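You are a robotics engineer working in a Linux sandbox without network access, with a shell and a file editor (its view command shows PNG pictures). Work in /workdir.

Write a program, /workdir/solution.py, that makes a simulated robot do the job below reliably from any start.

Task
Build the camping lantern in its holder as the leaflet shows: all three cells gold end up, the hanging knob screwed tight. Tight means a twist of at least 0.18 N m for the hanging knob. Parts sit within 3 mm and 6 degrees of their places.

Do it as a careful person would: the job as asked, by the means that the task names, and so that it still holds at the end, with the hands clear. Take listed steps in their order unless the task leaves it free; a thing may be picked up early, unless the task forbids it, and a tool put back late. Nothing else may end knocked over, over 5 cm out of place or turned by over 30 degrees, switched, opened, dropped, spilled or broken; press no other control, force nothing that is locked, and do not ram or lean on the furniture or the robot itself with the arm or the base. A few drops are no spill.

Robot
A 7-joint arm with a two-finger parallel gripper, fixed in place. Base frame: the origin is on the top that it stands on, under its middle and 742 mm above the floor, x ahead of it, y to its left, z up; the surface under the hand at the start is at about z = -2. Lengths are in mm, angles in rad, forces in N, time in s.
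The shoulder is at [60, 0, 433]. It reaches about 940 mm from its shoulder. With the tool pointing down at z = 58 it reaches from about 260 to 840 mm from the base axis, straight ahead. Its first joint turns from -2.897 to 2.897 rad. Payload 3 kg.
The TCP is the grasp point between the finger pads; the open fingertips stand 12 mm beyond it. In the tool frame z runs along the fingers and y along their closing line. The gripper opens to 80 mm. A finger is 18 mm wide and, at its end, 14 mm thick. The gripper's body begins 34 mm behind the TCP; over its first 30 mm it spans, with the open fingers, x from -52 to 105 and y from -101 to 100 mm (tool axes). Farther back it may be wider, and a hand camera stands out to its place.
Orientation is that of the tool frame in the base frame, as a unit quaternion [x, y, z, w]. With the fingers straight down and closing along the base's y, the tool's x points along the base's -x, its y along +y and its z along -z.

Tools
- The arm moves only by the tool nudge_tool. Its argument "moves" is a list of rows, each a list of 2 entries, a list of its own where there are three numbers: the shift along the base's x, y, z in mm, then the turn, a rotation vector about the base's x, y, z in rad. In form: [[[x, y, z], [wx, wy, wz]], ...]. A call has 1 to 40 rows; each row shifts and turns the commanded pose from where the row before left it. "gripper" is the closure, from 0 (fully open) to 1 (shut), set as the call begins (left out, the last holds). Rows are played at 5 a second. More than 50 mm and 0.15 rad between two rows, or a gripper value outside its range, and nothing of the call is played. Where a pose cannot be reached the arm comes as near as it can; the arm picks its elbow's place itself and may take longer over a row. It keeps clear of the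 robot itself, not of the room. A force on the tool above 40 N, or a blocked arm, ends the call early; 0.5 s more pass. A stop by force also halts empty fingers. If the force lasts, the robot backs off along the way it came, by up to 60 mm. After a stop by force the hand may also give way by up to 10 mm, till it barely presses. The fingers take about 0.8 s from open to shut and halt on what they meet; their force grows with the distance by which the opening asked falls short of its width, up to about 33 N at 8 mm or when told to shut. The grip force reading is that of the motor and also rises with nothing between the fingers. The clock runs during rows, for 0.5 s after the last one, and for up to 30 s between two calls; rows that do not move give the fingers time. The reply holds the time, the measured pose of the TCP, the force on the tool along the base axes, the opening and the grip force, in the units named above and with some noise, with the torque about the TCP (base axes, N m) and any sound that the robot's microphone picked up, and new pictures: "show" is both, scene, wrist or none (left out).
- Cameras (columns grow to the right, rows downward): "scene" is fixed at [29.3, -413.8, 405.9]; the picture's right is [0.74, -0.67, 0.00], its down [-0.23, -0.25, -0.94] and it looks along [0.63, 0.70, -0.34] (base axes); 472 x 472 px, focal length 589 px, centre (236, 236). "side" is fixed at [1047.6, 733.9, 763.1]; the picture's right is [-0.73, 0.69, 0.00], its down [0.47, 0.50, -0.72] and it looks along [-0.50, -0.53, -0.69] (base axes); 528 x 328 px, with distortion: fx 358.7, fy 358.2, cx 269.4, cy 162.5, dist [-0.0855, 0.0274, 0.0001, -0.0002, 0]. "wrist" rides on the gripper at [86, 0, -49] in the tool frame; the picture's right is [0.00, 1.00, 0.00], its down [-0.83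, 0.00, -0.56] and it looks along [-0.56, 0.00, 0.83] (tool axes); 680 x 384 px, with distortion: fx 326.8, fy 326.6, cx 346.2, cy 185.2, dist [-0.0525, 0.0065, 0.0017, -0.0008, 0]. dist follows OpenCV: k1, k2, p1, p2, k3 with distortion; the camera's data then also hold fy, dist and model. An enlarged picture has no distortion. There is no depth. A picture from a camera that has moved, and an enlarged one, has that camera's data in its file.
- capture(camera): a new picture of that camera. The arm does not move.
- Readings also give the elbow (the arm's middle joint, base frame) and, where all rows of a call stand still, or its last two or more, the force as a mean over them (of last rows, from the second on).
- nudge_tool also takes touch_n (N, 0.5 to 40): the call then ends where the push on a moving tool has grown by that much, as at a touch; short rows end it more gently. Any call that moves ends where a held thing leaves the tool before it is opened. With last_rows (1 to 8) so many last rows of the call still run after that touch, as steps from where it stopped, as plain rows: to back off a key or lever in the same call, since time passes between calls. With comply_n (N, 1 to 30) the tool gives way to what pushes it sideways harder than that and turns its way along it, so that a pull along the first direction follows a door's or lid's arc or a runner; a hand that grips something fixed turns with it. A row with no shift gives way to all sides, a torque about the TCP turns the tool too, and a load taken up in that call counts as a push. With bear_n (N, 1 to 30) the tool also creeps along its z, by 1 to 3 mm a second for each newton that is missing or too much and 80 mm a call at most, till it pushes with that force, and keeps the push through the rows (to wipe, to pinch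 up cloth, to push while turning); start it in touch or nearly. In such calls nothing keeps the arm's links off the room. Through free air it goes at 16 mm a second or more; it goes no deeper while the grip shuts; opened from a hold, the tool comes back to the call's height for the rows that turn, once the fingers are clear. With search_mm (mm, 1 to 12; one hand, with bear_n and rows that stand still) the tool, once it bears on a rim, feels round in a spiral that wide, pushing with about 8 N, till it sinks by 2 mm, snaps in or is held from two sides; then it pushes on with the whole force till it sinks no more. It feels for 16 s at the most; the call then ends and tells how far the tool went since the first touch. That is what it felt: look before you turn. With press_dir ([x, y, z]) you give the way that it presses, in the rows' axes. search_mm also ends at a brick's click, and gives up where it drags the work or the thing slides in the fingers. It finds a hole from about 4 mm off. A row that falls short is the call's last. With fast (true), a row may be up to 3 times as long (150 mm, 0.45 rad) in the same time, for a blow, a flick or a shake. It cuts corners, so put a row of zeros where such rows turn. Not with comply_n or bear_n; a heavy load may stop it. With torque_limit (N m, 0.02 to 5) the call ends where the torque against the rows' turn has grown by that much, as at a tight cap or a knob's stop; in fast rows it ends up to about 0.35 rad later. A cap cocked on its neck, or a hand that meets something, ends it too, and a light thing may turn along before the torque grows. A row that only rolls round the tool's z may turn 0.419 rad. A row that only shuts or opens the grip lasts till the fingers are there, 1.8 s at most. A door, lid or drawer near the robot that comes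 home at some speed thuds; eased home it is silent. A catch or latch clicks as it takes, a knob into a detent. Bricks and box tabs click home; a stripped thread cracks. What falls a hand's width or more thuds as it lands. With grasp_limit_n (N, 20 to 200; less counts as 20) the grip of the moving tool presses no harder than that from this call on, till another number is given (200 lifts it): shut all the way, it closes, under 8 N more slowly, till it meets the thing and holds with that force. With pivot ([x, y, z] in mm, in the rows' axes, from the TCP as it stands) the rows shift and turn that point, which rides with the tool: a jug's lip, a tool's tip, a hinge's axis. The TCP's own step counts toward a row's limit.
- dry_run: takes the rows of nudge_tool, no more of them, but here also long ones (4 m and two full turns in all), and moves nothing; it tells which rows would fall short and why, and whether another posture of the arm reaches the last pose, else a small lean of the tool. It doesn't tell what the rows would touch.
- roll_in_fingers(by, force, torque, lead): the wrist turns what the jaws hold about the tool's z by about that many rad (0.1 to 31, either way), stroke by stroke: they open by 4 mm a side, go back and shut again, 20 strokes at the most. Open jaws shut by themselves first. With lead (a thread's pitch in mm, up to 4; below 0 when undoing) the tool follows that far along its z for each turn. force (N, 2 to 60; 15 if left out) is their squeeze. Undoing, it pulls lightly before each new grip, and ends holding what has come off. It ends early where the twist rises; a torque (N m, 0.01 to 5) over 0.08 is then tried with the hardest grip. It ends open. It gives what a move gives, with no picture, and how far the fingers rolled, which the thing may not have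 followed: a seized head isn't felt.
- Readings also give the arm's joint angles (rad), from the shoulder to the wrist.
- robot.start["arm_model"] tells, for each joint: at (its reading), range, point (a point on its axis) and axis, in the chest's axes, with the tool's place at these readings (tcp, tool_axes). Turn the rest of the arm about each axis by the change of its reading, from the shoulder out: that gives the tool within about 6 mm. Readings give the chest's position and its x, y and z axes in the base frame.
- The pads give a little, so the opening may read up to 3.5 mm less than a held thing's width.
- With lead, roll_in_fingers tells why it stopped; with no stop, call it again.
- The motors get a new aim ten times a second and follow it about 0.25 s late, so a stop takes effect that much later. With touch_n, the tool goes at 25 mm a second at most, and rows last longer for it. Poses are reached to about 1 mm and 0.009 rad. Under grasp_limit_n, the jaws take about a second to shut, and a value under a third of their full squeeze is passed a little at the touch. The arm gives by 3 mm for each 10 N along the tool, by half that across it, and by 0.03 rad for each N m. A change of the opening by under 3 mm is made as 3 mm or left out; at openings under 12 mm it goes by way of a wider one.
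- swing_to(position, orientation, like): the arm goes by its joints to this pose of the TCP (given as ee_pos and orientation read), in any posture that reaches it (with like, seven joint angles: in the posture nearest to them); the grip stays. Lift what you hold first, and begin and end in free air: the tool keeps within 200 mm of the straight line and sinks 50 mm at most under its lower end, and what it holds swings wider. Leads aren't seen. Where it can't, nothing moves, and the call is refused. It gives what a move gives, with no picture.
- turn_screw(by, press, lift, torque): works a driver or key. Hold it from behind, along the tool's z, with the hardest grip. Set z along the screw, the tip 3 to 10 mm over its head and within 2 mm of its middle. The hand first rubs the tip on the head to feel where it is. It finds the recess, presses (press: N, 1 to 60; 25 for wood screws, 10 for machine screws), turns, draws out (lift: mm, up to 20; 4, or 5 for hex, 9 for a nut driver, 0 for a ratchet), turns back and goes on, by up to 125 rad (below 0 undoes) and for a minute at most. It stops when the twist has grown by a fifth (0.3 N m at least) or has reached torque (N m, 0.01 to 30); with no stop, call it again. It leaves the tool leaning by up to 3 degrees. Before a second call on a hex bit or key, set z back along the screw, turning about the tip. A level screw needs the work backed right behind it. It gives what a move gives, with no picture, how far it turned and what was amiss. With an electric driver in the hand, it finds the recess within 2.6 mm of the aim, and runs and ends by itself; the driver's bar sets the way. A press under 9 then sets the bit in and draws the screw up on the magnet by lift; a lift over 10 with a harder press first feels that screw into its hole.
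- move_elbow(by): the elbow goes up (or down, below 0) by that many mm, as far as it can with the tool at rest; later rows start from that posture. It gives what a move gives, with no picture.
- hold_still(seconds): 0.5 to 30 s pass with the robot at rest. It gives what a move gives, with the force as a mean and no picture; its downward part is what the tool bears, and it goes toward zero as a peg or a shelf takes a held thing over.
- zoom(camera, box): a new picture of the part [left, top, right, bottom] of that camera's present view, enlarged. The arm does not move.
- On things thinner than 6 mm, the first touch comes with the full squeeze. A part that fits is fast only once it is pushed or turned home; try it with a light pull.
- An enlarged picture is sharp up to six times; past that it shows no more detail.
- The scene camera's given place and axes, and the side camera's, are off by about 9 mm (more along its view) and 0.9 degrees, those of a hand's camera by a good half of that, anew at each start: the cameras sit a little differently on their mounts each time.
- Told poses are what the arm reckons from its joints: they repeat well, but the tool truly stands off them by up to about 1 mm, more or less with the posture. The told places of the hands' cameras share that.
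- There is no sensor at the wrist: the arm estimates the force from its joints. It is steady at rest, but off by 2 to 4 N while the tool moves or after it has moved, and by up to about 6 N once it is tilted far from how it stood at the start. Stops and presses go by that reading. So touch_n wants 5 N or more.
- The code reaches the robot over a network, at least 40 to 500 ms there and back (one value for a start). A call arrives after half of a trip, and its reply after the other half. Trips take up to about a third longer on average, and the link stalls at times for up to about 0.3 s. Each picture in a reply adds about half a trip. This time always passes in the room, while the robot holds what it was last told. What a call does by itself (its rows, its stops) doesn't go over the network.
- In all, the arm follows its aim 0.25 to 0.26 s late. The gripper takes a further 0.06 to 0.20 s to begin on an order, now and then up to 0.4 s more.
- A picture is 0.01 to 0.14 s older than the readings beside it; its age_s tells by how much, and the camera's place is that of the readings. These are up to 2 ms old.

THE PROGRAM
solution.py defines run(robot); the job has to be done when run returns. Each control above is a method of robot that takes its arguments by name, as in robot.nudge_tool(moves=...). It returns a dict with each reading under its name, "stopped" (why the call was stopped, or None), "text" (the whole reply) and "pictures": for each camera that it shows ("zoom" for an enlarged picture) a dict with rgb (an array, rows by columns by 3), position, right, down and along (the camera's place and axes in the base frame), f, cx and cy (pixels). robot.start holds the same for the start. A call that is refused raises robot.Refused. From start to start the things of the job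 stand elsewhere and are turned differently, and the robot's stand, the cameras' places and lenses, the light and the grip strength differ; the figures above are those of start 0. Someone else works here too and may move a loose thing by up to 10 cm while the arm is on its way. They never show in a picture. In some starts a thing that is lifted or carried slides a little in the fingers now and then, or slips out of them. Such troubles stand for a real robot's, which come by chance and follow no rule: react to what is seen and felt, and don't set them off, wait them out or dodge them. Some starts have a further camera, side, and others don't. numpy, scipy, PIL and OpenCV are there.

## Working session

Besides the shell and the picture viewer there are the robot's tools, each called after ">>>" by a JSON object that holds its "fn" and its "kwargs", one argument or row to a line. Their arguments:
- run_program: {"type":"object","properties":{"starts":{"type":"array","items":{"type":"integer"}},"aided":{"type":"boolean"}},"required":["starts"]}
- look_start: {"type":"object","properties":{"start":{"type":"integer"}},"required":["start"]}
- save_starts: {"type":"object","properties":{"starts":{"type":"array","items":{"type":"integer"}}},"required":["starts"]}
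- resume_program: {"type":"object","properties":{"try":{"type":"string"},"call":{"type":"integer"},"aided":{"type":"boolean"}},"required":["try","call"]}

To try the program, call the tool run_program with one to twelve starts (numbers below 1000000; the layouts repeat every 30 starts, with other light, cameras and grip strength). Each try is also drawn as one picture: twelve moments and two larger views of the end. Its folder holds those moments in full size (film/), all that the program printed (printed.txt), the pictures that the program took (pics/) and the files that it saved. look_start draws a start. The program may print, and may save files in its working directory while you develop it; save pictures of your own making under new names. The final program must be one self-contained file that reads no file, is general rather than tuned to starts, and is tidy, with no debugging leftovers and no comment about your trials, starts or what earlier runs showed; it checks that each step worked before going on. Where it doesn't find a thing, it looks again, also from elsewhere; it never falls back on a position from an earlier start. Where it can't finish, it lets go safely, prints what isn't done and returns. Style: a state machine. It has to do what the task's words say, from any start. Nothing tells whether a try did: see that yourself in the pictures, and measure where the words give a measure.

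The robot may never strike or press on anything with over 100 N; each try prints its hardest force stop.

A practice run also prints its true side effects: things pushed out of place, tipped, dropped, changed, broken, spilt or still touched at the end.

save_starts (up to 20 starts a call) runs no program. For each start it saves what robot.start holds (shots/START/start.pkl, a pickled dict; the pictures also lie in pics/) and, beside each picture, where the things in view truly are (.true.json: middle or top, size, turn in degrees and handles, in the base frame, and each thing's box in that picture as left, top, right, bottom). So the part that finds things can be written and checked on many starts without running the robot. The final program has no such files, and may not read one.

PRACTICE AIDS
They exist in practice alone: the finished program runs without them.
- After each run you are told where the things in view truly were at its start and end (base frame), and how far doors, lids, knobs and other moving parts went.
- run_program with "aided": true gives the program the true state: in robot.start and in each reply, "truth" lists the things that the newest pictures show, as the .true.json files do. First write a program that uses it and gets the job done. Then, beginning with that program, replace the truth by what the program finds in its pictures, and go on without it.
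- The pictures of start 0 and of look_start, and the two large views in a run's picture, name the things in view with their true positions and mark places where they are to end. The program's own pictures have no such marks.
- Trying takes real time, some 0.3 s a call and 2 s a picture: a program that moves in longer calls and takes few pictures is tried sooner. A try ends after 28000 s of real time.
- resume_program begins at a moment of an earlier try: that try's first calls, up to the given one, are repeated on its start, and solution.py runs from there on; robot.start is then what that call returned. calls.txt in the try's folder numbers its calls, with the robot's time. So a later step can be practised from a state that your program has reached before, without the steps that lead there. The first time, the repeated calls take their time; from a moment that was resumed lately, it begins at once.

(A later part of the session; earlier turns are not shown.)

```bash
cd /workdir && cat src/h_scout.py
```

```text
# ---------------------------------------------------------------- looking for things

# Views of the base that tell the camera's mount: azimuth, slant, distance, and how far aside it aims.
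CALIBRATION_VIEWS = [(-np.pi / 2, 0.3, 300, 110), (0, 0.65, 380, 0), (0, 0.2, 270, 0),
                     (np.pi / 2, 0.3, 300, -110), (np.pi, 0.55, 360, 0)]
# Where a survey looks, outward and to the left of the holder: near it, and farther off.
NEAR_AIMS = [(0, 0), (270, 0), (-250, 0), (120, 200), (-140, 200), (-140, -200), (120, -200), (400, 0)]
FAR_AIMS = [(0, 130), (0, -130), (-30, 400), (-330, 420), (-30, -400), (-330, -420)]


class Scout:
    """Finds things with the cameras and keeps the bench up to date."""

    def __init__(self, arm, bench):
        self.arm, self.bench = arm, bench

    def look_at(self, target, distance, azimuths=AZIMUTHS[::3], slants=(0, 0.2, 0.4, 0.6)):
        """Aims the hand's camera at the target, if it can; the first slant is the best."""
        arm, bench = self.arm, self.bench
        poses = [arm.looking(target, azimuth, slant, distance) for slant in slants for azimuth in azimuths]
        dislike = 4 * np.repeat(np.subtract(slants, slants[0]), len(azimuths)) ** 2
        reach = bench.best(poses, FULL_GAP, bench.obstacles(), dislike=dislike)
        if reach.free:
            arm.travel(reach.pose, reach.posture, bench.table + CRUISE)
        return reach.free

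    def fit_base(self, place):
        """The base's rough pose and the view that shows it, if it stands near the place."""
        if self.look_at(place, 430):
            place = spot_base(self.arm.picture())
            if place is not None:
                view = self.arm.picture(place + BASE_HEIGHT * UP + 80 * heading(AZIMUTHS))
                base, fit = best_fit(view, BASE, [Pose(place)], [16, 16, 20, 0, 0, 0])
                show(view, BASE, base, fit, Pose(place))
                if fit.match > 0.6:
                    return base, view
        return None

    def calibrate(self, base, view):
        """Measures the base and the camera's mount from views all round."""
        arm, views, bases = self.arm, [view], [base]
        top, outward = base.p + BASE_HEIGHT * UP, self.bench.outward(base.p)
        for azimuth, slant, distance, aside in CALIBRATION_VIEWS:
            target = top + aside * heading(outward + azimuth + np.pi / 2)
            if self.look_at(target, distance, outward + azimuth + np.array([0, -0.2, 0.2]), [slant]):
                view = arm.picture(top + 62 * heading(AZIMUTHS))
                seen, fit = fit_pose(view, BASE, base, [16, 16, 16, 0, 0, 0.13])
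                note('  calview', fit.match)
                if fit.match > 0.5:
                    views, bases = views + [view], bases + [seen]
        mount, base, fit = calibrate(views, bases)
        note('CAL', fit.x[:3], fit.x[3:6] * 1000, base.p, fit.match)
        if len(views) < 4 or fit.match < 0.7:
            raise Trouble("the views of the base do not agree")
        arm.mount, views[0].pose = mount, views[0].told @ mount
        self.bench.base = square_with_holder(views[0], base)

    def close_up(self, part, margin=12):
        view = self.arm.picture(np.vstack(part.hulls(margin)))
        return view.behind(self.bench.hulls(part, view.pose.p))

    def confirm(self, part, view=None, new=False):
        """Whether the part is about where it is thought to be; if so, its pose is made exact."""
        zoomed = view is None
        view = self.close_up(part) if view is None else view.behind(self.bench.hulls(part, view.pose.p))
        pose, fit = best_fit(view, part.kind, [part.pose], [5, 5, 1, 0, 0, 0.14 * part.fallen])
        if zoomed: show(view, part.kind, pose, fit, part.pose)
        if fit.match < 0.6 or fit.seen < 0.5 or (new and not part.fallen and face_level(view, part.kind, pose) < 0):
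            return False
        part.settle(pose.shifted((part.pose.p - pose.p) * UP))
        return True

    def scan(self, view, spot):
        """Checks the loose parts in the present view, and looks in it for the missing ones."""
        bench = self.bench
        for part in list(bench.loose):
            outline = view.project(np.vstack(part.hulls()))
            visible = view.behind(bench.hulls(part, view.pose.p)).shows(outline).mean() > 0.9
            if visible and not self.confirm(part, view) and not self.confirm(part):
                note('GONE', part.kind.name, part.pose.p)
                bench.loose.remove(part)
        for spotter in spot:
            for kind in filter(bench.missing, dict.fromkeys(ORDER)):
                parts = [Part(kind, pose) for pose in spotter(view.behind(bench.hulls()), kind, bench.table)]
                for part in list(filter(bench.is_vacant, parts))[:8]:
                    if bench.missing(kind) and self.confirm(part, view, True) and self.confirm(part, None, True):
                        note('FOUND', kind.name, part.pose.p, part.tilt)
                        bench.loose.append(part)

    def around(self, aims):
        base = self.bench.base.p
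        return [Pose(base, turn(self.bench.outward(base) * UP))([*aim, 0]) for aim in aims]

    def survey_views(self, places):
        """Wide views of these places on the table, each taken when it is asked for."""
        azimuths = self.bench.outward(self.bench.base.p) + AZIMUTHS[::12]
        for place in places:
            if self.look_at(place, 490, azimuths, (0, 0.15, -0.15, 0.3, -0.3, 0.5, -0.5)):
                yield self.arm.picture()

    def held_pose(self, kind, held):
        """A held part's pose in the tool frame, as the camera sees it now; None if it does not show."""
        view = self.arm.picture(np.vstack(Part(kind, self.arm.pose @ held).hulls(14)))
        tool = self.arm.pose
        pose, fit = best_fit(view, kind, [tool @ held], [1.5, 1.5, 1, 0, 0, 0], tool)
        note('  hold steady %.2f' % fit.match)
        for slide, swings in ((6, [0]), (10, [0, -0.25, 0.25, -0.5, 0.5])):
            if fit.match < (0.92 if slide == 6 else 0.7):
                starts = [tool @ Pose(np.zeros(3), turn([0, swing, 0])) @ held for swing in swings]
                slid, slid_fit = best_fit(view, kind, starts, [slide, 2, slide, 0.03, 0.14, 0], tool)
                note('  hold slid %.2f' % slid_fit.match)
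                if slid_fit.match > fit.match + 0.08:
                    pose, fit = slid, slid_fit
        show(view, kind, pose, fit, tool @ held)
        return tool.inverse() @ pose if fit.match > 0.5 and fit.seen > 0.3 else None

    def height_over(self, kind, seat):
        """How far over its seat a part that was let go sits; None if it does not show there."""
        for again in (False, True):
            if again:
                self.look_at(seat + kind.height * UP, 240, slants=(0.6, 0.5, 0.4))
            view = self.close_up(Part(kind, Pose(seat)))
            pose, fit = best_fit(view, kind, [Pose(seat + 3 * UP)], [1, 1, 8, 0, 0, 0])
            show(view, kind, pose, fit, Pose(seat))
            if fit.match > 0.4 and fit.seen > 0.4:
                return pose.p[2] - seat[2]
        return None
```

```bash
cd /workdir && cat src/i_job.py
```

```text
# ---------------------------------------------------------------- the job

TIGHT = 0.36            # N m on the knob; the task asks for 0.18 at least
THREAD_LEAD = 1.0
SEATED = 2.5            # how far over its seat a part may show and count as home
MOST_TROUBLES, MOST_STEPS = 10, 90      # for each part


class Job:
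    """The state machine. Each state is a method that does one step and returns the next state."""

    def __init__(self, robot):
        self.robot, self.arm = robot, Arm(robot)
        self.bench = Bench(self.arm)
        self.scout = Scout(self.arm, self.bench)
        self.part = None        # the part in work
        self.held = None        # its pose in the tool frame, while the hand has it
        self.reach = None       # the plan for its grip or its fitting
        self.seat = None        # where the part that is due is to go
        self.tight = False      # whether the knob has taken the full twist
        self.troubles = self.steps = 0

    def run(self):
        state = self.find_holder
        while state and self.troubles <= MOST_TROUBLES and self.steps <= MOST_STEPS:
            note('STATE', state.__name__)
            state = self.attempt(state)
        self.finish()

    def attempt(self, state):
        self.steps += 1
        try:
            return state()
        except (Trouble, self.robot.Refused) as trouble:
            print(f"{state.__name__}: {trouble}")
            note('TROUBLE', trouble)
            self.troubles += 1
            return self.recover

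    @property
    def due(self):
        """The kind of part that is to go on next."""
        return ORDER[len(self.bench.fitted)]

    def approach(self):
        self.arm.travel(self.reach.via, self.reach.posture, self.bench.table + CRUISE)

    def rise(self):
        self.arm.rise(self.bench.table + CRUISE)

    def has_part(self):
        return self.held is not None and abs(self.arm.gap - self.part.kind.width) < 4

    def check_hold(self):
        """Measures how the part sits in the fingers; False if the camera cannot tell."""
        if not self.has_part():
            raise Trouble(f"the {self.part.kind.name} has left the fingers")
        seen = self.scout.held_pose(self.part.kind, self.held)
        self.held = seen or self.held
        return seen is not None

    def height_over(self, place):
        return (self.arm.pose @ self.held).p[2] - place[2]

    def over(self, place, height):
        """The tool's pose that has the held part upright at that height over the place."""
        return holding(self.held, place + height * UP, azimuth_and_lean(self.reach.pose.R)[0])

    # ---- states

    def find_holder(self):
        pictures = self.robot.start["pictures"]
        places = [spot_base(View(pictures[camera])) for camera in ("scene", "side", "wrist") if camera in pictures]
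        for place in [place for place in places if place is not None] + list(550 * heading(np.arange(2, -2, -0.7))):
            found = self.scout.fit_base(place)
            if found:
                self.scout.calibrate(*found)
                return self.find_leaflet
        raise Trouble("the lantern base is nowhere to be seen")

    def find_leaflet(self):
        views = list(self.scout.survey_views(self.scout.around(NEAR_AIMS[2::-1])))
        self.bench.leaflet = spot_leaflet(views, self.bench.base.p)
        note('LEAFLET', self.bench.leaflet and self.bench.leaflet.p)
        return self.survey

    def survey(self):
        """Looks for the missing parts: where the hand is, round the holder, and then farther off."""
        bench, scout = self.bench, self.scout
        here = [np.array([*self.arm.pose.p[:2], bench.table])] if self.part else []
        rounds = [(here + scout.around(NEAR_AIMS + FAR_AIMS), [spot_standing, spot_lying])]
        if not self.part:
            rounds.insert(0, (scout.around(NEAR_AIMS), [spot_standing]))
        self.arm.set_gap(FULL_GAP)
        for places, spot in rounds:
            for view in scout.survey_views(places):
                scout.scan(view, spot)
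                if not any(map(bench.missing, ORDER)):
                    return self.choose
        if any(part.kind is self.due for part in bench.loose):
            return self.choose
        self.troubles += MOST_TROUBLES // 2
        raise Trouble(f"no {self.due.name} is to be seen")

    def choose(self):
        """Chooses the part to take: the one that is due, unless another stands in the way of that."""
        bench, kind = self.bench, self.due
        grips = {part: bench.plan_grip(part) for part in bench.loose if part.kind is kind}
        if not grips:
            return self.survey
        self.seat = bench.next_seat(kind)
        fit = bench.plan_fit(kind, kind.held(kind.lean), self.seat)
        note('CHOOSE', kind.name, [(round(g.cost, 1), len(g.blockers)) for g in grips.values()], fit.cost, len(fit.blockers))
        if fit.cost == np.inf:
            print(f"the hand cannot get at the place of the {kind.name}")
            return None
        part = min(grips, key=lambda part: grips[part].effort - CLEARING_COST * (part in fit.blockers))
        self.part = next((other for other in grips[part].blockers + fit.blockers if other is not part), part)
        return self.inspect

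    def inspect(self):
        """Looks whether the part and its neighbours are still where they were, and plans the grip."""
        before = list(self.bench.loose)
        self.arm.set_gap(FULL_GAP)
        if self.scout.look_at(self.part.middle, 380):
            self.scout.scan(self.arm.picture(), [spot_standing])
        if len(self.bench.loose) < len(before):
            return self.survey
        if self.bench.loose != before:
            return self.choose
        self.reach = self.bench.plan_grip(self.part)
        if self.reach.blockers:
            self.part = self.reach.blockers[0]
            self.reach = self.bench.plan_grip(self.part)
        if not self.reach.free:
            raise Trouble(f"the hand cannot get at the {self.part.kind.name}")
        return self.grip

    def grip(self):
        """Comes down astride the part, with a last look just over it, shuts the fingers and lifts."""
        arm, part, kind, goal = self.arm, self.part, self.part.kind, self.reach.pose
        way, held = way_out(part.middle), goal.inverse() @ part.pose
        depth = np.vstack(part.hulls(0))[:, 2].max() - goal(np.vstack(finger_pieces(0, 100)))[:, 2].min()
        note('GRIP', kind.name, part.pose.p, np.array(azimuth_and_lean(goal.R)), self.reach.cost, self.reach.posture)
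        arm.set_gap(kind.opening)
        self.approach()
        if not arm.feel(goal.shifted((depth + 22) * way), 10, 5):
            raise Trouble(f"the hand met something over the {kind.name}")
        self.bench.loose.remove(part)
        if not self.scout.confirm(part):
            raise Trouble(f"the {kind.name} is no longer where it was")
        goal = part.pose @ held.inverse()
        if not (arm.feel(goal.shifted((depth + 8) * way), 8, 5) and arm.feel(goal, 8, 4)):
            raise Trouble(f"the hand met something beside the {kind.name}")
        arm.set_gap(0)
        self.held = arm.pose.inverse() @ part.pose
        self.check_hold()
        arm.move(goal.shifted(LIFT * way), 20)
        return self.carry if kind is self.due else self.set_down

    def set_down(self):
        """Puts the held part down at a free place, upright if it can be, and easy to take again."""
        arm, kind = self.arm, self.part.kind
        self.check_hold()
        self.reach, planned = self.bench.plan_rest(kind, self.held), self.held
        if not self.reach.free:
            raise Trouble(f"there is no free place for the {kind.name}")
        note('SETDOWN', kind.name, self.reach.pose.p, self.reach.cost)
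        self.approach()
        self.check_hold()
        if slid(planned, self.held) > 4:
            return self.set_down
        if not arm.feel(self.reach.pose.shifted(12 * UP), 8, 5) or arm.feel(self.reach.pose.shifted(-8 * UP), 6, 2):
            raise Trouble(f"the {kind.name} did not come to rest on the table")
        self.part.settle(self.reach.pose @ planned)
        self.bench.loose.append(self.part)
        self.held = None
        arm.set_gap(kind.opening)
        self.rise()
        return self.choose

    def carry(self):
        """Takes the part over its seat, and sees how it sits in the fingers there."""
        kind, planned = self.part.kind, self.held
        self.reach = self.bench.plan_fit(kind, self.held, self.seat)
        note('FIT', kind.name, self.reach.cost, len(self.reach.blockers), self.reach.posture)
        if not self.reach.free or not -0.8 < azimuth_and_lean(self.reach.pose.R)[1] < 1.3:
            return self.set_down
        self.approach()
        if not self.check_hold():
            raise Trouble(f"the {kind.name} does not show in the fingers as it should")
        return self.carry if slid(planned, self.held) > 3 else self.insert

    def insert(self):
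        """Lowers the part by touch; where it catches on the way, the hand feels round for the opening."""
        arm, kind, seat, planned = self.arm, self.part.kind, self.seat, self.held
        mouth = kind.entry - kind.seat
        if kind is not CELL:
            arm.move(self.over(seat, ROD_HEIGHT + 16 - kind.seat), 5)
        if kind.entry < ROD_HEIGHT:
            if not arm.feel(self.over(seat, mouth + 14), 8, 5):
                raise Trouble(f"the {kind.name} met something on its way down")
            self.check_hold()
        for _ in range(3):
            if slid(planned, self.held) > 4:
                return self.carry
            arm.feel(self.over(seat, max(min(mouth + 5, self.height_over(seat)), 0)), 7, 3)
            arm.feel(self.over(seat, -5), 6, 2.5)
            note('  DOWN', kind.name, (arm.pose @ self.held).p - seat)
            if self.has_part() and self.height_over(seat) > kind.short:
                arm.follow([arm.aim] * 3, bear_n=8, search_mm=3, press_dir=[0, 0, -1])
                note('  SEARCH', kind.name, (arm.pose @ self.held).p - seat)
            if not self.has_part() or self.height_over(seat) < kind.short:
                return self.release
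            arm.move(arm.aim.shifted(6 * UP), 3)
            self.check_hold()
        raise Trouble(f"the {kind.name} did not go home")

    def release(self):
        self.held = None
        self.arm.set_gap(max(self.part.kind.width + 8, self.arm.gap))
        self.arm.move(self.arm.aim.shifted(55 * UP), 15)
        return self.verify

    def verify(self):
        """Looks whether the part sits where it should."""
        kind = self.part.kind
        height = self.scout.height_over(kind, self.seat)
        note('VERIFY', kind.name, height)
        if height is None:
            raise Trouble(f"the {kind.name} is not in its place")
        self.part.pose = Pose(self.seat + height * UP)
        if kind is KNOB and not (self.tight and height < SEATED):
            return self.screw
        if height > SEATED:
            self.bench.loose.append(self.part)
            raise Trouble(f"the {kind.name} sits {height:.0f} mm too high")
        self.bench.fitted.append(Part(kind, Pose(self.seat)))
        self.troubles = self.steps = 0
        return None if kind is KNOB else self.choose

    def screw(self):
        """Turns the knob, from straight above, till it is tight; one that has jammed is backed off first."""
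        arm, held = self.arm, KNOB.held(0)
        self.reach = self.bench.plan_fit(KNOB, held, self.part.pose.p)
        if not self.reach.free:
            raise Trouble("the hand cannot get over the knob")
        arm.set_gap(KNOB.opening)
        self.approach()
        if not arm.feel(self.reach.pose, 8, 4):
            raise Trouble("the hand met something beside the knob")
        if self.tight:
            arm.roll(by=-7, force=30, lead=-THREAD_LEAD)
        self.tight = False
        for _ in range(6):
            arm.roll(by=25, force=20, lead=THREAD_LEAD, torque=TIGHT)
            if "torque asked for" in (arm.stopped or ""):
                self.tight = True
                break
        self.troubles += 2
        return self.release

    def recover(self):
        """Gets the hand clear after trouble."""
        if self.has_part():
            self.rise()
            return self.set_down
        if self.held is not None:
            self.held = None
            self.arm.set_gap(self.part.kind.width + 8)
        self.rise()
        return self.survey if self.bench.base else self.find_holder

    def finish(self):
        """Leaves the hand empty and clear, and tells what is not done."""
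        state = self.attempt(self.recover)
        for _ in range(6):
            if state in (self.recover, self.set_down):
                state = self.attempt(state)
        left = [kind.name for kind in ORDER[len(self.bench.fitted):]]
        print("Not done: " + ", ".join(left) if left else "The lantern is built.")


def run(robot):
    Job(robot).run()
```

>>> {"fn": "run_program", "kwargs": {
  "starts": [9,3,10,11,0,15,21,16],
  "aided": true
}}

```text
start 9: the program ran to its end; ended at 620 s after 314 calls; force stops 0; side effects: none; picture: runs/015_start9/film.png
truly, at the start (base frame, mm): large cell middle [80.0, 612.0, 21.0], turned 117.0 degrees; large cell middle [134.0, 807.0, 21.0], turned -54.0 degrees; large cell middle [124.0, 655.0, 21.0], turned 108.0 degrees; lamp deck middle [193.0, 727.0, 41.0], turned 12.0 degrees; diffuser tube middle [326.0, 446.0, 29.0], turned -133.0 degrees; lantern globe middle [115.0, 351.0, 31.0], turned -163.0 degrees; lantern hood middle [243.0, 321.0, 6.0], turned 74.0 degrees; hanging knob middle [49.0, 555.0, 13.0], turned 163.0 degrees; lantern base middle [192.0, 536.0, 89.0], turned -85.0 degrees; lantern leaflet middle [514.0, 531.0, 128.0], turned -85.0 degrees
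truly, at the end (base frame, mm): large cell middle [171.0, 533.0, 41.0], turned -169.0 degrees; large cell middle [205.0, 519.0, 41.0], turned 49.0 degrees; large cell middle [201.0, 555.0, 41.0], turned -20.0 degrees; lamp deck middle [193.0, 536.0, 95.0], turned 12.0 degrees; diffuser tube middle [193.0, 536.0, 105.0], turned -118.0 degrees; lantern globe middle [193.0, 536.0, 107.0], turned -163.0 degrees; lantern hood middle [193.0, 536.0, 152.0], turned 90.0 degrees; hanging knob middle [192.0, 536.0, 179.0], turned 117.0 degrees; lantern base middle [192.0, 536.0, 89.0], turned -84.0 degrees; lantern leaflet middle [514.0, 531.0, 128.0], turned -85.0 degrees
The lantern is built.

start 3: the program ran to its end; ended at 292 s after 217 calls; force stops 0; side effects: none; picture: runs/015_start3/film.png
truly, at the start (base frame, mm): large cell middle [213.0, 532.0, 25.0], turned -5.0 degrees; large cell middle [123.0, 324.0, 25.0], turned 30.0 degrees; large cell middle [28.0, 431.0, 25.0], turned -59.0 degrees; lamp deck middle [-150.0, 330.0, 45.0], turned 175.0 degrees; diffuser tube middle [243.0, 641.0, 33.0], turned -21.0 degrees; lantern globe middle [3.0, 333.0, 35.0], turned 148.0 degrees; lantern hood middle [-17.0, 705.0, 10.0], turned -160.0 degrees; hanging knob middle [218.0, 796.0, 17.0], turned -14.0 degrees; lantern base middle [74.0, 545.0, 93.0], turned 88.0 degrees; lantern leaflet middle [-198.0, 631.0, 132.0], turned 87.0 degrees
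truly, at the end (base frame, mm): large cell middle [63.0, 564.0, 45.0], turned 119.0 degrees; large cell middle [63.0, 527.0, 45.0], turned -82.0 degrees; large cell middle [-110.0, 366.0, 13.0], turned 48.0 degrees; lamp deck middle [-150.0, 330.0, 45.0], turned 175.0 degrees; diffuser tube middle [243.0, 641.0, 33.0], turned -21.0 degrees; lantern globe middle [3.0, 333.0, 35.0], turned 148.0 degrees; lantern hood middle [-17.0, 705.0, 10.0], turned -160.0 degrees; hanging knob middle [218.0, 796.0, 17.0], turned -14.0 degrees; lantern leaflet middle [-198.0, 631.0, 132.0], turned 87.0 degrees; lantern base middle [74.0, 545.0, 93.0], turned 88.0 degrees
grip: a move ended early (stopped in row 5: the held thing left the tool; the commanded pose is now the measured one)
inspect: the hand cannot get at the cell
inspect: the hand cannot get at the cell
inspect: the hand cannot get at the cell
inspect: the hand cannot get at the cell
inspect: the hand cannot get at the cell
inspect: the hand cannot get at the cell
inspect: the hand cannot get at the cell
inspect: the hand cannot get at the cell
inspect: the hand cannot get at the cell
inspect: the hand cannot get at the cell
Not done: cell, lamp deck, diffuser tube, globe, hood, hanging knob

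start 10: the program ran to its end; ended at 700 s after 348 calls; force stops 0; side effects: none; picture: runs/015_start10/film.png
truly, at the start (base frame, mm): large cell middle [560.0, 193.0, 23.0], turned -12.0 degrees; large cell middle [155.0, 192.0, 23.0], turned 41.0 degrees; large cell middle [491.0, 394.0, 23.0], turned -29.0 degrees; lamp deck middle [269.0, 191.0, 43.0], turned 153.0 degrees; diffuser tube middle [691.0, 126.0, 32.0], turned -89.0 degrees; lantern globe middle [477.0, 151.0, 33.0], turned 132.0 degrees; lantern hood middle [593.0, 514.0, 8.0], turned -44.0 degrees; hanging knob middle [721.0, 322.0, 15.0], turned -177.0 degrees; lantern base middle [466.0, 276.0, 92.0], turned 41.0 degrees; lantern leaflet middle [319.0, 566.0, 131.0], turned 33.0 degrees
truly, at the end (base frame, mm): large cell middle [445.0, 271.0, 43.0], turned 167.0 degrees; large cell middle [480.0, 260.0, 43.0], turned -23.0 degrees; large cell middle [473.0, 296.0, 43.0], turned 4.0 degrees; lamp deck middle [466.0, 275.0, 97.0], turned -87.0 degrees; diffuser tube middle [466.0, 275.0, 108.0], turned -59.0 degrees; lantern globe middle [466.0, 275.0, 109.0], turned 147.0 degrees; lantern hood middle [466.0, 276.0, 154.0], turned 46.0 degrees; hanging knob middle [466.0, 275.0, 181.0], turned 148.0 degrees; lantern base middle [466.0, 275.0, 92.0], turned 42.0 degrees; lantern leaflet middle [319.0, 566.0, 131.0], turned 33.0 degrees
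grip: the hood is no longer where it was
The lantern is built.

start 11: the program ran to its end; ended at 524 s after 353 calls; force stops 0; side effects: hl base tipped; hl base on the floor; picture: runs/015_start11/film.png
truly, at the start (base frame, mm): large cell middle [571.0, 393.0, 15.0], turned 143.0 degrees; large cell middle [421.0, 129.0, 15.0], turned 55.0 degrees; large cell middle [285.0, 210.0, 15.0], turned 156.0 degrees; lamp deck middle [181.0, 178.0, 36.0], turned -45.0 degrees; diffuser tube middle [354.0, 228.0, 24.0], turned 139.0 degrees; lantern globe middle [702.0, 258.0, 25.0], turned 2.0 degrees; lantern hood middle [677.0, 564.0, 0.0], turned -156.0 degrees; hanging knob middle [417.0, 424.0, 7.0], turned -151.0 degrees; lantern leaflet middle [212.0, 483.0, 123.0], turned 36.0 degrees
truly, at the end (base frame, mm): large cell middle [180.0, -71.0, 3.0], turned 140.0 degrees; large cell middle [52.0, 189.0, 3.0], turned 134.0 degrees; large cell middle [484.0, 321.0, 27.0], turned 74.0 degrees; lamp deck middle [580.0, 126.0, 36.0], turned 157.0 degrees; diffuser tube middle [346.0, 203.0, 5.0], turned -159.0 degrees; lantern globe middle [702.0, 258.0, 25.0], turned 2.0 degrees; lantern hood middle [677.0, 564.0, 0.0], turned -156.0 degrees; hanging knob middle [417.0, 424.0, 7.0], turned -151.0 degrees
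carry: a move ended early (stopped in row 4: the held thing left the tool; the commanded pose is now the measured one)
carry: a move ended early (stopped in row 4: the held thing left the tool; the commanded pose is now the measured one)
set_down: a move ended early (None)
inspect: the hand cannot get at the cell
inspect: the hand cannot get at the cell
inspect: the hand cannot get at the cell
inspect: the hand cannot get at the cell
inspect: the hand cannot get at the cell
inspect: the hand cannot get at the cell
inspect: the hand cannot get at the cell
inspect: the hand cannot get at the cell
inspect: the hand cannot get at the cell
inspect: the hand cannot get at the cell
inspect: the hand cannot get at the cell
Not done: cell, lamp deck, diffuser tube, globe, hood, hanging knob

start 0: the program ran to its end; ended at 621 s after 293 calls; force stops 0; side effects: none; picture: runs/015_start0/film.png
truly, at the start (base frame, mm): large cell middle [377.0, 231.0, 23.0], turned -133.0 degrees; large cell middle [693.0, 408.0, 23.0], turned -146.0 degrees; large cell middle [786.0, 293.0, 23.0], turned 38.0 degrees; lamp deck middle [819.0, 400.0, 43.0], turned -56.0 degrees; diffuser tube middle [586.0, 15.0, 31.0], turned -30.0 degrees; lantern globe middle [710.0, 133.0, 33.0], turned 168.0 degrees; lantern hood middle [462.0, -50.0, 8.0], turned 159.0 degrees; hanging knob middle [325.0, 154.0, 15.0], turned -39.0 degrees; lantern base middle [602.0, 216.0, 91.0], turned -140.0 degrees
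truly, at the end (base frame, mm): large cell middle [595.0, 196.0, 43.0], turned 115.0 degrees; large cell middle [623.0, 219.0, 43.0], turned 53.0 degrees; large cell middle [588.0, 232.0, 43.0], turned -110.0 degrees; lamp deck middle [603.0, 216.0, 97.0], turned 168.0 degrees; diffuser tube middle [603.0, 215.0, 107.0], turned -25.0 degrees; lantern globe middle [603.0, 216.0, 109.0], turned -178.0 degrees; lantern hood middle [602.0, 216.0, 154.0], turned -169.0 degrees; hanging knob middle [602.0, 216.0, 181.0], turned -89.0 degrees; lantern base middle [602.0, 216.0, 91.0], turned -141.0 degrees; lantern leaflet middle [879.0, 22.0, 130.0], turned -147.0 degrees
The lantern is built.

start 15: the program ran to its end; ended at 654 s after 296 calls; force stops 0; side effects: none; picture: runs/015_start15/film.png
truly, at the start (base frame, mm): large cell middle [457.0, 568.0, 19.0], turned -19.0 degrees; large cell middle [22.0, 304.0, 19.0], turned -74.0 degrees; large cell middle [93.0, 519.0, 19.0], turned -31.0 degrees; lamp deck middle [-5.0, 425.0, 39.0], turned -61.0 degrees; diffuser tube middle [361.0, 466.0, 28.0], turned 146.0 degrees; lantern globe middle [187.0, 411.0, 29.0], turned -110.0 degrees; lantern hood middle [346.0, 715.0, 4.0], turned 42.0 degrees; hanging knob middle [363.0, 585.0, 11.0], turned -69.0 degrees; lantern leaflet middle [3.0, 752.0, 127.0], turned 55.0 degrees; lantern base middle [241.0, 557.0, 88.0], turned 49.0 degrees
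truly, at the end (base frame, mm): large cell middle [221.0, 550.0, 39.0], turned -136.0 degrees; large cell middle [244.0, 578.0, 39.0], turned -129.0 degrees; large cell middle [257.0, 543.0, 39.0], turned -134.0 degrees; lamp deck middle [241.0, 558.0, 93.0], turned -90.0 degrees; diffuser tube middle [241.0, 558.0, 103.0], turned 161.0 degrees; lantern globe middle [240.0, 558.0, 105.0], turned -108.0 degrees; lantern hood middle [241.0, 557.0, 150.0], turned 42.0 degrees; hanging knob middle [241.0, 557.0, 177.0], turned -103.0 degrees; lantern base middle [241.0, 557.0, 88.0], turned 50.0 degrees; lantern leaflet middle [3.0, 752.0, 127.0], turned 55.0 degrees
The lantern is built.

start 21: the program ran to its end; ended at 709 s after 309 calls; force stops 0; side effects: none; picture: runs/015_start21/film.png
truly, at the start (base frame, mm): large cell middle [393.0, 149.0, 22.0], turned 69.0 degrees; large cell middle [215.0, 46.0, 22.0], turned 25.0 degrees; large cell middle [376.0, 287.0, 22.0], turned 176.0 degrees; lamp deck middle [251.0, 201.0, 42.0], turned 169.0 degrees; diffuser tube middle [622.0, 263.0, 30.0], turned -2.0 degrees; lantern globe middle [738.0, 265.0, 32.0], turned 96.0 degrees; lantern hood middle [691.0, 160.0, 7.0], turned -99.0 degrees; hanging knob middle [663.0, -52.0, 14.0], turned 23.0 degrees; lantern leaflet middle [490.0, 497.0, 130.0], turned 2.0 degrees; lantern base middle [514.0, 163.0, 90.0], turned -4.0 degrees
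truly, at the end (base frame, mm): large cell middle [533.0, 172.0, 42.0], turned -163.0 degrees; large cell middle [497.0, 176.0, 42.0], turned -172.0 degrees; large cell middle [512.0, 142.0, 42.0], turned 103.0 degrees; lamp deck middle [514.0, 164.0, 96.0], turned -72.0 degrees; diffuser tube middle [514.0, 163.0, 106.0], turned -3.0 degrees; lantern globe middle [513.0, 164.0, 108.0], turned 96.0 degrees; lantern hood middle [513.0, 164.0, 153.0], turned -98.0 degrees; hanging knob middle [514.0, 163.0, 180.0], turned 11.0 degrees; lantern base middle [514.0, 163.0, 90.0], turned -5.0 degrees; lantern leaflet middle [490.0, 497.0, 130.0], turned 2.0 degrees
The lantern is built.

start 16: the program ran to its end; ended at 465 s after 290 calls; force stops 0; side effects: hl knob is still touched; picture: runs/015_start16/film.png
truly, at the start (base frame, mm): large cell middle [560.0, 241.0, 19.0], turned -57.0 degrees; large cell middle [674.0, 258.0, 19.0], turned 50.0 degrees; large cell middle [651.0, 82.0, 19.0], turned 161.0 degrees; lamp deck middle [893.0, 22.0, 39.0], turned 150.0 degrees; diffuser tube middle [288.0, 149.0, 28.0], turned 155.0 degrees; lantern globe middle [533.0, -5.0, 29.0], turned -105.0 degrees; lantern hood middle [334.0, 23.0, 4.0], turned -167.0 degrees; hanging knob middle [214.0, 234.0, 11.0], turned -74.0 degrees; lantern base middle [495.0, 124.0, 88.0], turned 180.0 degrees
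truly, at the end (base frame, mm): large cell middle [514.0, 113.0, 39.0], turned -122.0 degrees; large cell middle [496.0, 144.0, 39.0], turned 176.0 degrees; large cell middle [477.0, 113.0, 39.0], turned 60.0 degrees; lamp deck middle [495.0, 124.0, 93.0], turned 15.0 degrees; diffuser tube middle [496.0, 124.0, 104.0], turned -85.0 degrees; lantern globe middle [495.0, 124.0, 105.0], turned -90.0 degrees; lantern hood middle [495.0, 124.0, 150.0], turned 133.0 degrees; hanging knob middle [214.0, 233.0, 157.0], turned -75.0 degrees; lantern base middle [496.0, 124.0, 88.0], turned 180.0 degrees
carry: a move ended early (None)
recover: a move ended early (None)
recover: a move ended early (None)
recover: a move ended early (None)
recover: a move ended early (None)
recover: a move ended early (None)
recover: a move ended early (None)
recover: a move ended early (None)
recover: a move ended early (None)
recover: a move ended early (None)
recover: a move ended early (None)
recover: a move ended early (None)
recover: a move ended early (None)
recover: a move ended early (None)
recover: a move ended early (None)
recover: a move ended early (None)
recover: a move ended early (None)
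recover: a move ended early (None)
Not done: hanging knob
```

```bash
cd /workdir; cut -c1-230 runs/015_start11/log.txt | sed -n 60,260p
```

```text
   #54 swing 0  t63 [429.3 264.  390.5] F [1.4 0.5 0.7] g 79.9 
   #55 swing 0  t65 [312.6 179.8 391.3] F [ 1.4  2.  -0.1] g 79.9 
   #56 swing 0  t66 [311.9 179.6 391.2] F [1.  2.8 0.3] g 79.9 
  see 58 lamp deck [181.54 177.75 -10.48] d(fwd,left,up) [-0.28  0.03 -0.61] tilt [0. 0.] m0.92 w0.77 s1.00
FOUND lamp deck [181.54 177.75  -9.86] 0.0
STATE choose
CHOOSE cell [(0.3, 0), (4.7, 0), (0.3, 0)] 3.73 0
STATE inspect
   #59 nudge 2 {'gripper': 0.0} t72 [311.9 179.6 391.1] F [1.1 2.8 0.4] g 79.9 
   #60 nudge 1  t73 [312.9 179.9 391.2] F [1.2 2.3 1.1] g 79.9 
   #61 swing 0  t74 [465.3 128.2 305. ] F [-0.1  2.4  1.6] g 79.9 
   #62 swing 0  t75 [465.2 128.3 305. ] F [0.  2.2 1.4] g 79.9 
STATE grip
GRIP cell [421.55 129.39  -9.86] [2.62 0.7 ] 0.3 [ 0.13  0.45  0.04  2.35  0.5   0.98 -2.86]
   #64 nudge 2 {'gripper': 0.40625} t77 [465.2 128.3 305. ] F [0.1 2.1 1.4] g 48.1 
   #65 swing 0  t80 [452.  127.2 300.1] F [0.9 2.3 0.8] g 48.1 
   #66 swing 0  t82 [439.2 127.4 294.9] F [0.8 1.7 1. ] g 48.1 
   #67 swing 0  t84 [425.9 126.7 290.3] F [1.2 1.9 1.6] g 48.1 
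   #68 swing 0  t85 [425.7 126.9 136.5] F [0.3 2.2 2.4] g 48.1 
   #69 nudge 13 {'touch_n': 10} t88 [426.3 126.6  75.5] F [0.8 2.2 2.5] g 48.1 
  see 70 cell [420.27 129.09 -10.34] d(fwd,left,up) [ 0.96  0.91 -0.48] tilt [0. 0.] m0.95 w0.85 s1.00
   #71 nudge 3 {'touch_n': 8} t90 [424.7 126.6  61. ] F [0.  2.6 2.7] g 48.1 
   #72 nudge 7 {'touch_n': 8} t92 [425.2 126.6  36. ] F [-0.2  1.7  0.6] g 48.1 
   #73 nudge 2 {'gripper': 1.0} t93 [425.2 126.6  36.1] F [-0.4  1.6  0.8] g 25.1 
  hold steady 0.98
  see 74 cell [419.81 128.94 -10.08] d(fwd,left,up) [ 0.11  0.19 -0.04] tilt [0.02 0.03] m0.98 w0.93 s0.75
   #75 nudge 5  t95 [424.6 126.5 136.1] F [-0.6  2.4  0.2] g 25.1 
STATE carry
FIT cell 3.68 0 [ 0.9   0.36 -0.17  2.47 -2.16  0.44 -3.5 ]
   #76 nudge 4  t97 [424.9 126.4 290.3] F [-1.5  1.2 -0.5] g 25.1 
   #77 swing 0  t99 [421.6 181.6 289.9] F [ 0.6 -1.  -0.3] g 25.1 
   #78 swing 0  t101 [418.5 236.1 289.7] F [ 0.6 -3.   0.5] g 25.1 
   #79 swing 0  t103 [415.3 291.8 290.1] F [-1.1 -1.1  1.1] g 25.1 
   #80 swing 0  t104 [414.9 291.5 150. ] F [-1.2 -1.1  0.8] g 25.1 
  hold steady 0.91
  hold slid 0.91
  see 81 cell [420.61 292.28 104.08] d(fwd,left,up) [-0.08 -0.03  0.04] tilt [-0.22 -0.26] m0.91 w0.72 s0.75
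STATE insert
   #82 nudge 13 {'touch_n': 8} t108 [453.9 293.6 104.9] F [-1.7 -1.7  0.2] g 25.1 
  hold steady 0.91
  hold slid 0.91
  see 83 cell [459.5  294.54  58.51] d(fwd,left,up) [-0.12  0.03 -0.01] tilt [-0.23 -0.28] m0.91 w0.79 s0.75
   #84 nudge 3 {'touch_n': 7} t110 [453.9 294.1  95.6] F [-1.3 -2.1 -0.2] g 25.1 
   #85 nudge 18 {'touch_n': 6} t114 [453.8 293.4  59.4] F [ 0.1 -1.1  1.8] g 25.1 stopped in row 17: touch
  DOWN cell [-0.01 -0.35  3.32]
STATE release
   #86 nudge 2 {'gripper': 0.58125} t115 [453.8 293.4  59.4] F [ 0.7 -1.4  1. ] g 33.2 
   #87 nudge 4  t116 [454.4 294.2 114.7] F [-0.9 -0.9 -1.3] g 33.2 
STATE verify
  see 88 cell [459.15 294.74   9.5 ] d(fwd,left,up) [-0.15  0.   -0.64] tilt [0. 0.] m0.62 w0.00 s1.00
VERIFY cell -0.64
STATE choose
CHOOSE cell [(4.1, 0), (0.4, 0)] 2.31 0
STATE inspect
   #89 nudge 2 {'gripper': 0.0} t121 [453.9 294.  114.3] F [-1.8 -1.6 -0.4] g 79.9 
   #90 nudge 3  t123 [415.7 291.  160.2] F [-1.  -0.5 -0.5] g 79.9 
   #91 swing 0  t124 [415.5 291.4 290.9] F [-1.6  0.8 -1.6] g 79.9 
   #92 swing 0  t127 [478.3 358.3 298. ] F [ 0.3 -2.3  0.7] g 79.9 
   #93 swing 0  t129 [541.7 424.5 305.7] F [-0.5 -2.6  0.7] g 79.9 
   #94 swing 0  t130 [541.8 424.3 305.9] F [-0.5 -2.7  0.9] g 79.9 
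STATE grip
GRIP cell [570.96 393.78  -9.86] [2.88 0.7 ] 0.23 [ 0.48  1.04  0.06  1.22  0.43  1.43 -2.54]
   #96 nudge 2 {'gripper': 0.40625} t132 [541.8 424.3 305.9] F [-0.5 -2.7  0.8] g 48.1 
   #97 swing 0  t134 [559.4 408.6 298. ] F [1.  0.3 1.8] g 48.1 
   #98 swing 0  t135 [576.6 392.1 290.4] F [-0.8  3.   0.4] g 48.1 
   #99 swing 0  t137 [575.9 392.2 136.8] F [-0.1  1.6  2. ] g 48.1 
   #100 nudge 13 {'touch_n': 10} t140 [576.2 392.1  76.1] F [0.  3.3 1.5] g 48.1 
  see 101 cell [569.75 392.83 -10.51] d(fwd,left,up) [ 0.92  1.22 -0.65] tilt [0. 0.] m0.92 w0.78 s1.00
   #102 nudge 3 {'touch_n': 8} t141 [575.1 391.9  61.4] F [1.5 3.  2. ] g 48.1 
   #103 nudge 7 {'touch_n': 8} t143 [574.7 392.   36. ] F [-0.7  1.6  1. ] g 48.1 
   #104 nudge 2 {'gripper': 1.0} t145 [574.7 391.6  36.1] F [-0.2  2.1  0.8] g 25.1 
  hold steady 1.00
  see 105 cell [569.81 392.1   -9.93] d(fwd,left,up) [-0.32  0.45 -0.08] tilt [ 0.02 -0.04] m1.00 w1.00 s0.74
   #106 nudge 5  t147 [575.1 391.2 135.8] F [ 0.7  2.3 -0.8] g 25.1 
STATE carry
FIT cell 2.12 0 [ 0.62  0.9   0.13  1.42 -0.22  1.52 -3.24]
   #107 nudge 4  t148 [574.8 391.6 256.5] F [0.4 2.1 0.7] g 0.0 heard: thud | stopped in row 4: the held thing left the tool
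TROUBLE a move ended early (stopped in row 4: the held thing left the tool; the commanded pose is now the measured one)
STATE recover
   #108 nudge 2 {'gripper': 0.58125} t150 [574.9 391.7 256.5] F [-0.9  1.4  0.8] g 34.0 
   #109 nudge 1  t150 [574.2 391.2 290.4] F [0.8 2.7 0.4] g 34.0 
STATE survey
   #110 nudge 2 {'gripper': 0.0} t152 [574.3 391.3 289.9] F [0.9 1.8 0.5] g 79.9 heard: thud, thud, thud
   #111 swing 0  t154 [557.2 379.  340.9] F [0.7 0.9 0.1] g 79.9 
   #112 swing 0  t156 [538.4 366.7 391.7] F [-0.4  0.5 -0.7] g 79.9 
   #113 swing 0  t156 [538.5 366.7 391.3] F [-0.4  0.5 -0.7] g 79.9 
   #115 swing 0  t161 [444.2 275.3 391.4] F [-0.8 -0.9  0. ] g 79.9 
   #116 swing 0  t162 [444.1 276.1 391.2] F [-0.5 -0.5 -1.2] g 79.9 
  see 118 diffuser tube [356.06 227.87  -9.89] d(fwd,left,up) [-1.73  1.86 -0.02] tilt [0. 0.] m0.19 w0.00 s1.00
GONE diffuser tube [353.57 228.39  -9.86]
  see 119 diffuser tube [358.1  172.23   6.06] d(fwd,left,up) [-0.91  0.09  0.92] tilt [-14.77 -55.36] m0.78 w0.27 s1.00
FOUND diffuser tube [358.1  172.23   5.14] 1.57
   #120 swing 0  t169 [663.3 433.  390.8] F [-1.  -0.7  0.5] g 79.9 
   #121 swing 0  t170 [663.5 433.2 391.1] F [-1.2 -0.1 -0.3] g 79.9 
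   #123 swing 0  t175 [546.7 348.3 390.9] F [0.4 0.8 0.3] g 79.9 
   #124 swing 0  t178 [428.9 264.2 390.4] F [ 1.2  0.6 -0.3] g 79.9 
   #125 swing 0  t180 [312.2 180.3 391.6] F [1.7 1.6 0. ] g 79.9 
   #126 swing 0  t180 [312.  179.3 391.3] F [1.  1.  0.2] g 79.9 
  see 128 cell [195.75 -52.97   1.97] d(fwd,left,up) [-0.93 -0.38 -1.16] tilt [-55.6  -13.83] m0.79 w0.50 s1.00
FOUND cell [195.75 -52.97   3.14] 1.57
STATE choose
CHOOSE cell [(1.3, 0), (inf, 0)] 2.25 0
STATE inspect
   #129 nudge 2 {'gripper': 0.0} t186 [312.  179.4 391.3] F [0.9 1.  0.3] g 79.9 
   #130 nudge 1  t187 [312.9 179.6 391. ] F [0.8 0.9 0.3] g 79.9 
   #131 swing 0  t188 [316.6 239.3 305.2] F [ 0.  -0.5  0.9] g 79.9 
   #132 swing 0  t189 [316.6 239.4 304.9] F [0.8 0.4 0. ] g 79.9 
STATE grip
GRIP cell [285.37 210.34  -9.86] [-2.09  0.7 ] 1.33 [ 0.71  0.37  0.1   2.49 -0.22  0.98 -3.18]
   #134 nudge 2 {'gripper': 0.40625} t191 [316.6 239.4 305. ] F [ 0.7  0.5 -0.1] g 48.1 
   #135 swing 0  t193 [306.9 231.4 299.9] F [0.3 2.6 1.2] g 48.1 
   #136 swing 0  t196 [297.3 223.1 295.3] F [0.5 0.4 0.7] g 48.1 
   #137 swing 0  t198 [288.2 214.8 290.4] F [ 0.6  0.9 -0.9] g 48.1 
   #138 swing 0  t199 [287.8 215.4 136.8] F [0.3 0.6 2.4] g 48.1 
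   #139 nudge 13 {'touch_n': 10} t203 [288.3 215.1  75.5] F [0.4 0.4 1.9] g 48.1 
  see 140 cell [285.09 208.51 -10.58] d(fwd,left,up) [ 1.72  0.68 -0.72] tilt [0. 0.] m0.91 w0.78 s1.00
   #141 nudge 3 {'touch_n': 8} t204 [288.2 213.4  61.3] F [-0.6 -0.1  1.4] g 48.1 
   #142 nudge 7 {'touch_n': 8} t206 [287.7 213.6  35.9] F [-0.2  1.4  1.8] g 48.1 
   #143 nudge 2 {'gripper': 1.0} t208 [287.7 213.6  35.8] F [0.  1.2 2. ] g 25.1 
  hold steady 0.97
  see 144 cell [285.7  208.56  -9.7 ] d(fwd,left,up) [-0.59  0.21 -0.25] tilt [ 0.08 -0.03] m0.97 w0.94 s0.75
   #145 nudge 6  t210 [287.3 212.9 136.2] F [ 0.6  1.3 -1.6] g 25.1 
STATE carry
FIT cell 2.19 0 [ 0.62  0.91  0.13  1.41 -0.22  1.53 -3.24]
   #146 nudge 4  t211 [287.7 213.1 276.2] F [ 0.9  0.8 -1.2] g 0.0 heard: thud | stopped in row 4: the held thing left the tool
TROUBLE a move ended early (stopped in row 4: the held thing left the tool; the commanded pose is now the measured one)
STATE recover
   #147 nudge 2 {'gripper': 0.58125} t212 [287.6 213.2 276. ] F [ 1.7  0.4 -1.2] g 34.0 
   #148 nudge 1  t213 [287.4 212.5 289.9] F [ 1.3  0.4 -1.2] g 34.0 
STATE survey
   #149 nudge 2 {'gripper': 0.0} t215 [287.4 212.6 289.8] F [ 1.4  0.5 -1.1] g 79.9 
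   #150 swing 0  t217 [299.3 221.  323.7] F [ 0.   0.  -0.2] g 79.9 
   #151 swing 0  t220 [311.  229.  357.9] F [ 0.3  0.7 -1.6] g 79.9 
   #152 swing 0  t222 [322.8 236.6 391. ] F [-0.4  1.4 -1.1] g 79.9 
   #153 swing 0  t223 [322.8 236.6 391.5] F [-0.1  1.6 -0.9] g 79.9 
  see 155 cell [148.12 272.19   0.5 ] d(fwd,left,up) [-0.6   0.47 -2.64] tilt [ 28.18 -49.89] m0.95 w0.82 s1.00
FOUND cell [148.12 272.19   3.14] 1.57
STATE choose
CHOOSE cell [(inf, 0), (0.9, 1)] 2.24 0
STATE inspect
   #156 nudge 2 {'gripper': 0.0} t228 [322.8 236.6 391.5] F [-0.2  1.5 -0.9] g 79.9 
   #157 swing 0  t230 [243.  249.9 326.2] F [ 2.   1.5 -0.9] g 79.9 
   #158 swing 0  t231 [212.3 207.9 326.5] F [1.4 1.8 0.9] g 79.9 
STATE grip
GRIP lamp deck [181.54 178.3   -9.86] [3.14 0.  ] 3.59 [ 0.35  0.22  0.54  2.64  2.78 -0.33  1.21]
   #160 nudge 2 {'gripper': 0.46875} t233 [212.4 208.1 326.4] F [1.4 1.8 0.9] g 42.1 
   #161 nudge 2  t234 [243.1 250.4 325.9] F [-0.1 -1.3  1.2] g 42.1 
   #162 swing 0  t236 [256.9 239.6 314.4] F [-1.6  2.1  0.2] g 42.1 
   #163 swing 0  t238 [268.7 228.6 302.1] F [0.1 0.8 1. ] g 42.1 
   #164 swing 0  t241 [281.  217.3 290.1] F [ 0.3 -1.5  1.3] g 42.1 
   #165 swing 0  t242 [241.7 177.8 179.7] F [-0.9 -0.1  2. ] g 42.1 
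   #166 nudge 16 {'touch_n': 10} t246 [201.4 177.7 114.2] F [ 0.1 -0.5  2.6] g 42.1 
  see 167 lamp deck [181.3  177.45  -9.54] d(fwd,left,up) [0.24 0.85 0.32] tilt [0. 0.] m0.96 w0.94 s1.00
   #168 nudge 4 {'touch_n': 8} t247 [193.1 178.2  99.5] F [-0.1 -0.2  2. ] g 42.1 
   #169 nudge 7 {'touch_n': 8} t249 [180.6 177.6  79.6] F [ 0.4 -0.4  1.9] g 42.1 
   #170 nudge 2 {'gripper': 1.0} t251 [180.6 177.6  79.6] F [ 0.3 -0.3  2. ] g 20.2 
  hold steady 0.98
  see 171 lamp deck [181.29 177.14  -9.42] d(fwd,left,up) [-0.08  0.47  0.64] tilt [-0.   0.1] m0.98 w0.97 s0.96
   #172 nudge 6  t253 [240.5 177.6 180.4] F [-1.3  0.4 -0.8] g 20.0 
STATE set_down
  hold steady 0.98
  see 173 lamp deck [240.62 177.25  91.25] d(fwd,left,up) [ 0.07  0.06 -0.02] tilt [0.   0.15] m0.98 w0.97 s0.96
SETDOWN lamp deck [579.07 126.28  78.98] 0.21
   #174 nudge 3  t255 [240.2 176.7 240.1] F [ 0.4  0.6 -0.7] g 20.0 
   #175 swing 0  t256 [281.5 217.3 290.1] F [-1.1 -2.2 -1.2] g 20.0 
   #176 swing_to REFUSED it found no way there; nothing moved
   #177 swing_to REFUSED it found no way there; nothing moved
   #178 swing_to REFUSED it found no way there; nothing moved
   #179 swing_to REFUSED it found no way there; nothing moved
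   #180 nudge 12  t259 [420.  174.3 237. ] F [-1.  -0.4  0.5] g 20.0 out of reach, approached as far as the arm can: row 6 (row 6: joint 3, 5 at its end (1 is at the shoulder); short by 11.0 mm and 0.052 rad)
TROUBLE a move ended early (None)
STATE recover
   #181 nudge 3  t260 [402.7 173.  294.2] F [-0.8 -0.4 -1.7] g 19.7 
   #182 swing 0  t263 [402.8 173.  294.5] F [-1.  -1.2 -1.4] g 19.7 
STATE set_down
  hold steady 0.98
  see 183 lamp deck [444.44 169.71 215.59] d(fwd,left,up) [ 0.32  0.12 -0.14] tilt [  7.23 -25.47] m0.98 w0.97 s0.96
SETDOWN lamp deck [580.08 126.55  79.12] 0.29
   #184 swing 0  t265 [461.4 158.  293.1] F [-1.  -0.1 -1.7] g 19.7 
   #185 swing 0  t267 [521.1 142.  291.4] F [-1.8  1.6  0.7] g 19.7 
   #186 swing 0  t270 [580.6 126.1 290. ] F [-1.2  0.9  0.1] g 19.7 
   #187 swing 0  t271 [580.2 126.5 179.5] F [ 0.3 -0.1  1.5] g 19.7 
  hold steady 0.98
  see 188 lamp deck [580.07 127.34  89.85] d(fwd,left,up) [-0.03 -0.02 -0.01] tilt [-0.23 -0.13] m0.98 w0.95 s0.96
   #189 nudge 18 {'touch_n': 8} t276 [580.2 126.1  90.7] F [-0.6  0.2  1.2] g 19.7 
   #190 nudge 10 {'touch_n': 6} t278 [580.2 126.5  79.4] F [-0.8  0.   2.9] g 19.7 stopped in row 8: touch
   #191 nudge 2 {'gripper': 0.46875} t279 [580.2 126.5  79.3] F [-0.5  0.   2.5] g 42.7 
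   #192 nudge 6  t281 [579.7 126.4 290.2] F [-0.9  0.3 -0.2] g 42.7 
STATE choose
CHOOSE cell [(inf, 0), (0.8, 0)] 2.24 0
STATE inspect
   #193 nudge 2 {'gripper': 0.0} t284 [579.8 126.4 290. ] F [-0.9  0.3  0.1] g 79.7 
   #194 swing 0  t287 [200.8 292.7 294.4] F [ 0.7  0.2 -0.4] g 79.7 
   #195 swing 0  t287 [201.4 292.7 294.4] F [ 0.7  0.2 -0.4] g 79.7 
STATE grip
GRIP cell [148.53 272.49   3.14] [-0.44 -0.87] 0.84 [0.71 0.47 0.08 2.54 1.11 0.89 0.18]
   #197 nudge 2 {'gripper': 0.40625} t289 [201.4 292.7 294.4] F [ 0.7  0.3 -0.3] g 47.8 
   #198 swing 0  t291 [218.9 305.8 290.3] F [-2.2  2.1  1.6] g 47.8 
   #199 swing 0  t293 [218.  306.4 108.3] F [-0.8  2.8  1.5] g 47.8 
   #200 nudge 14 {'touch_n': 10} t296 [203.  276.7  52.5] F [1.4 3.2 2.8] g 47.8 
  see 201 cell [148.32 272.04   1.86] d(fwd,left,up) [-0.   -0.5  -1.28] tilt [57.3   0.19] m0.99 w0.97 s0.77
```

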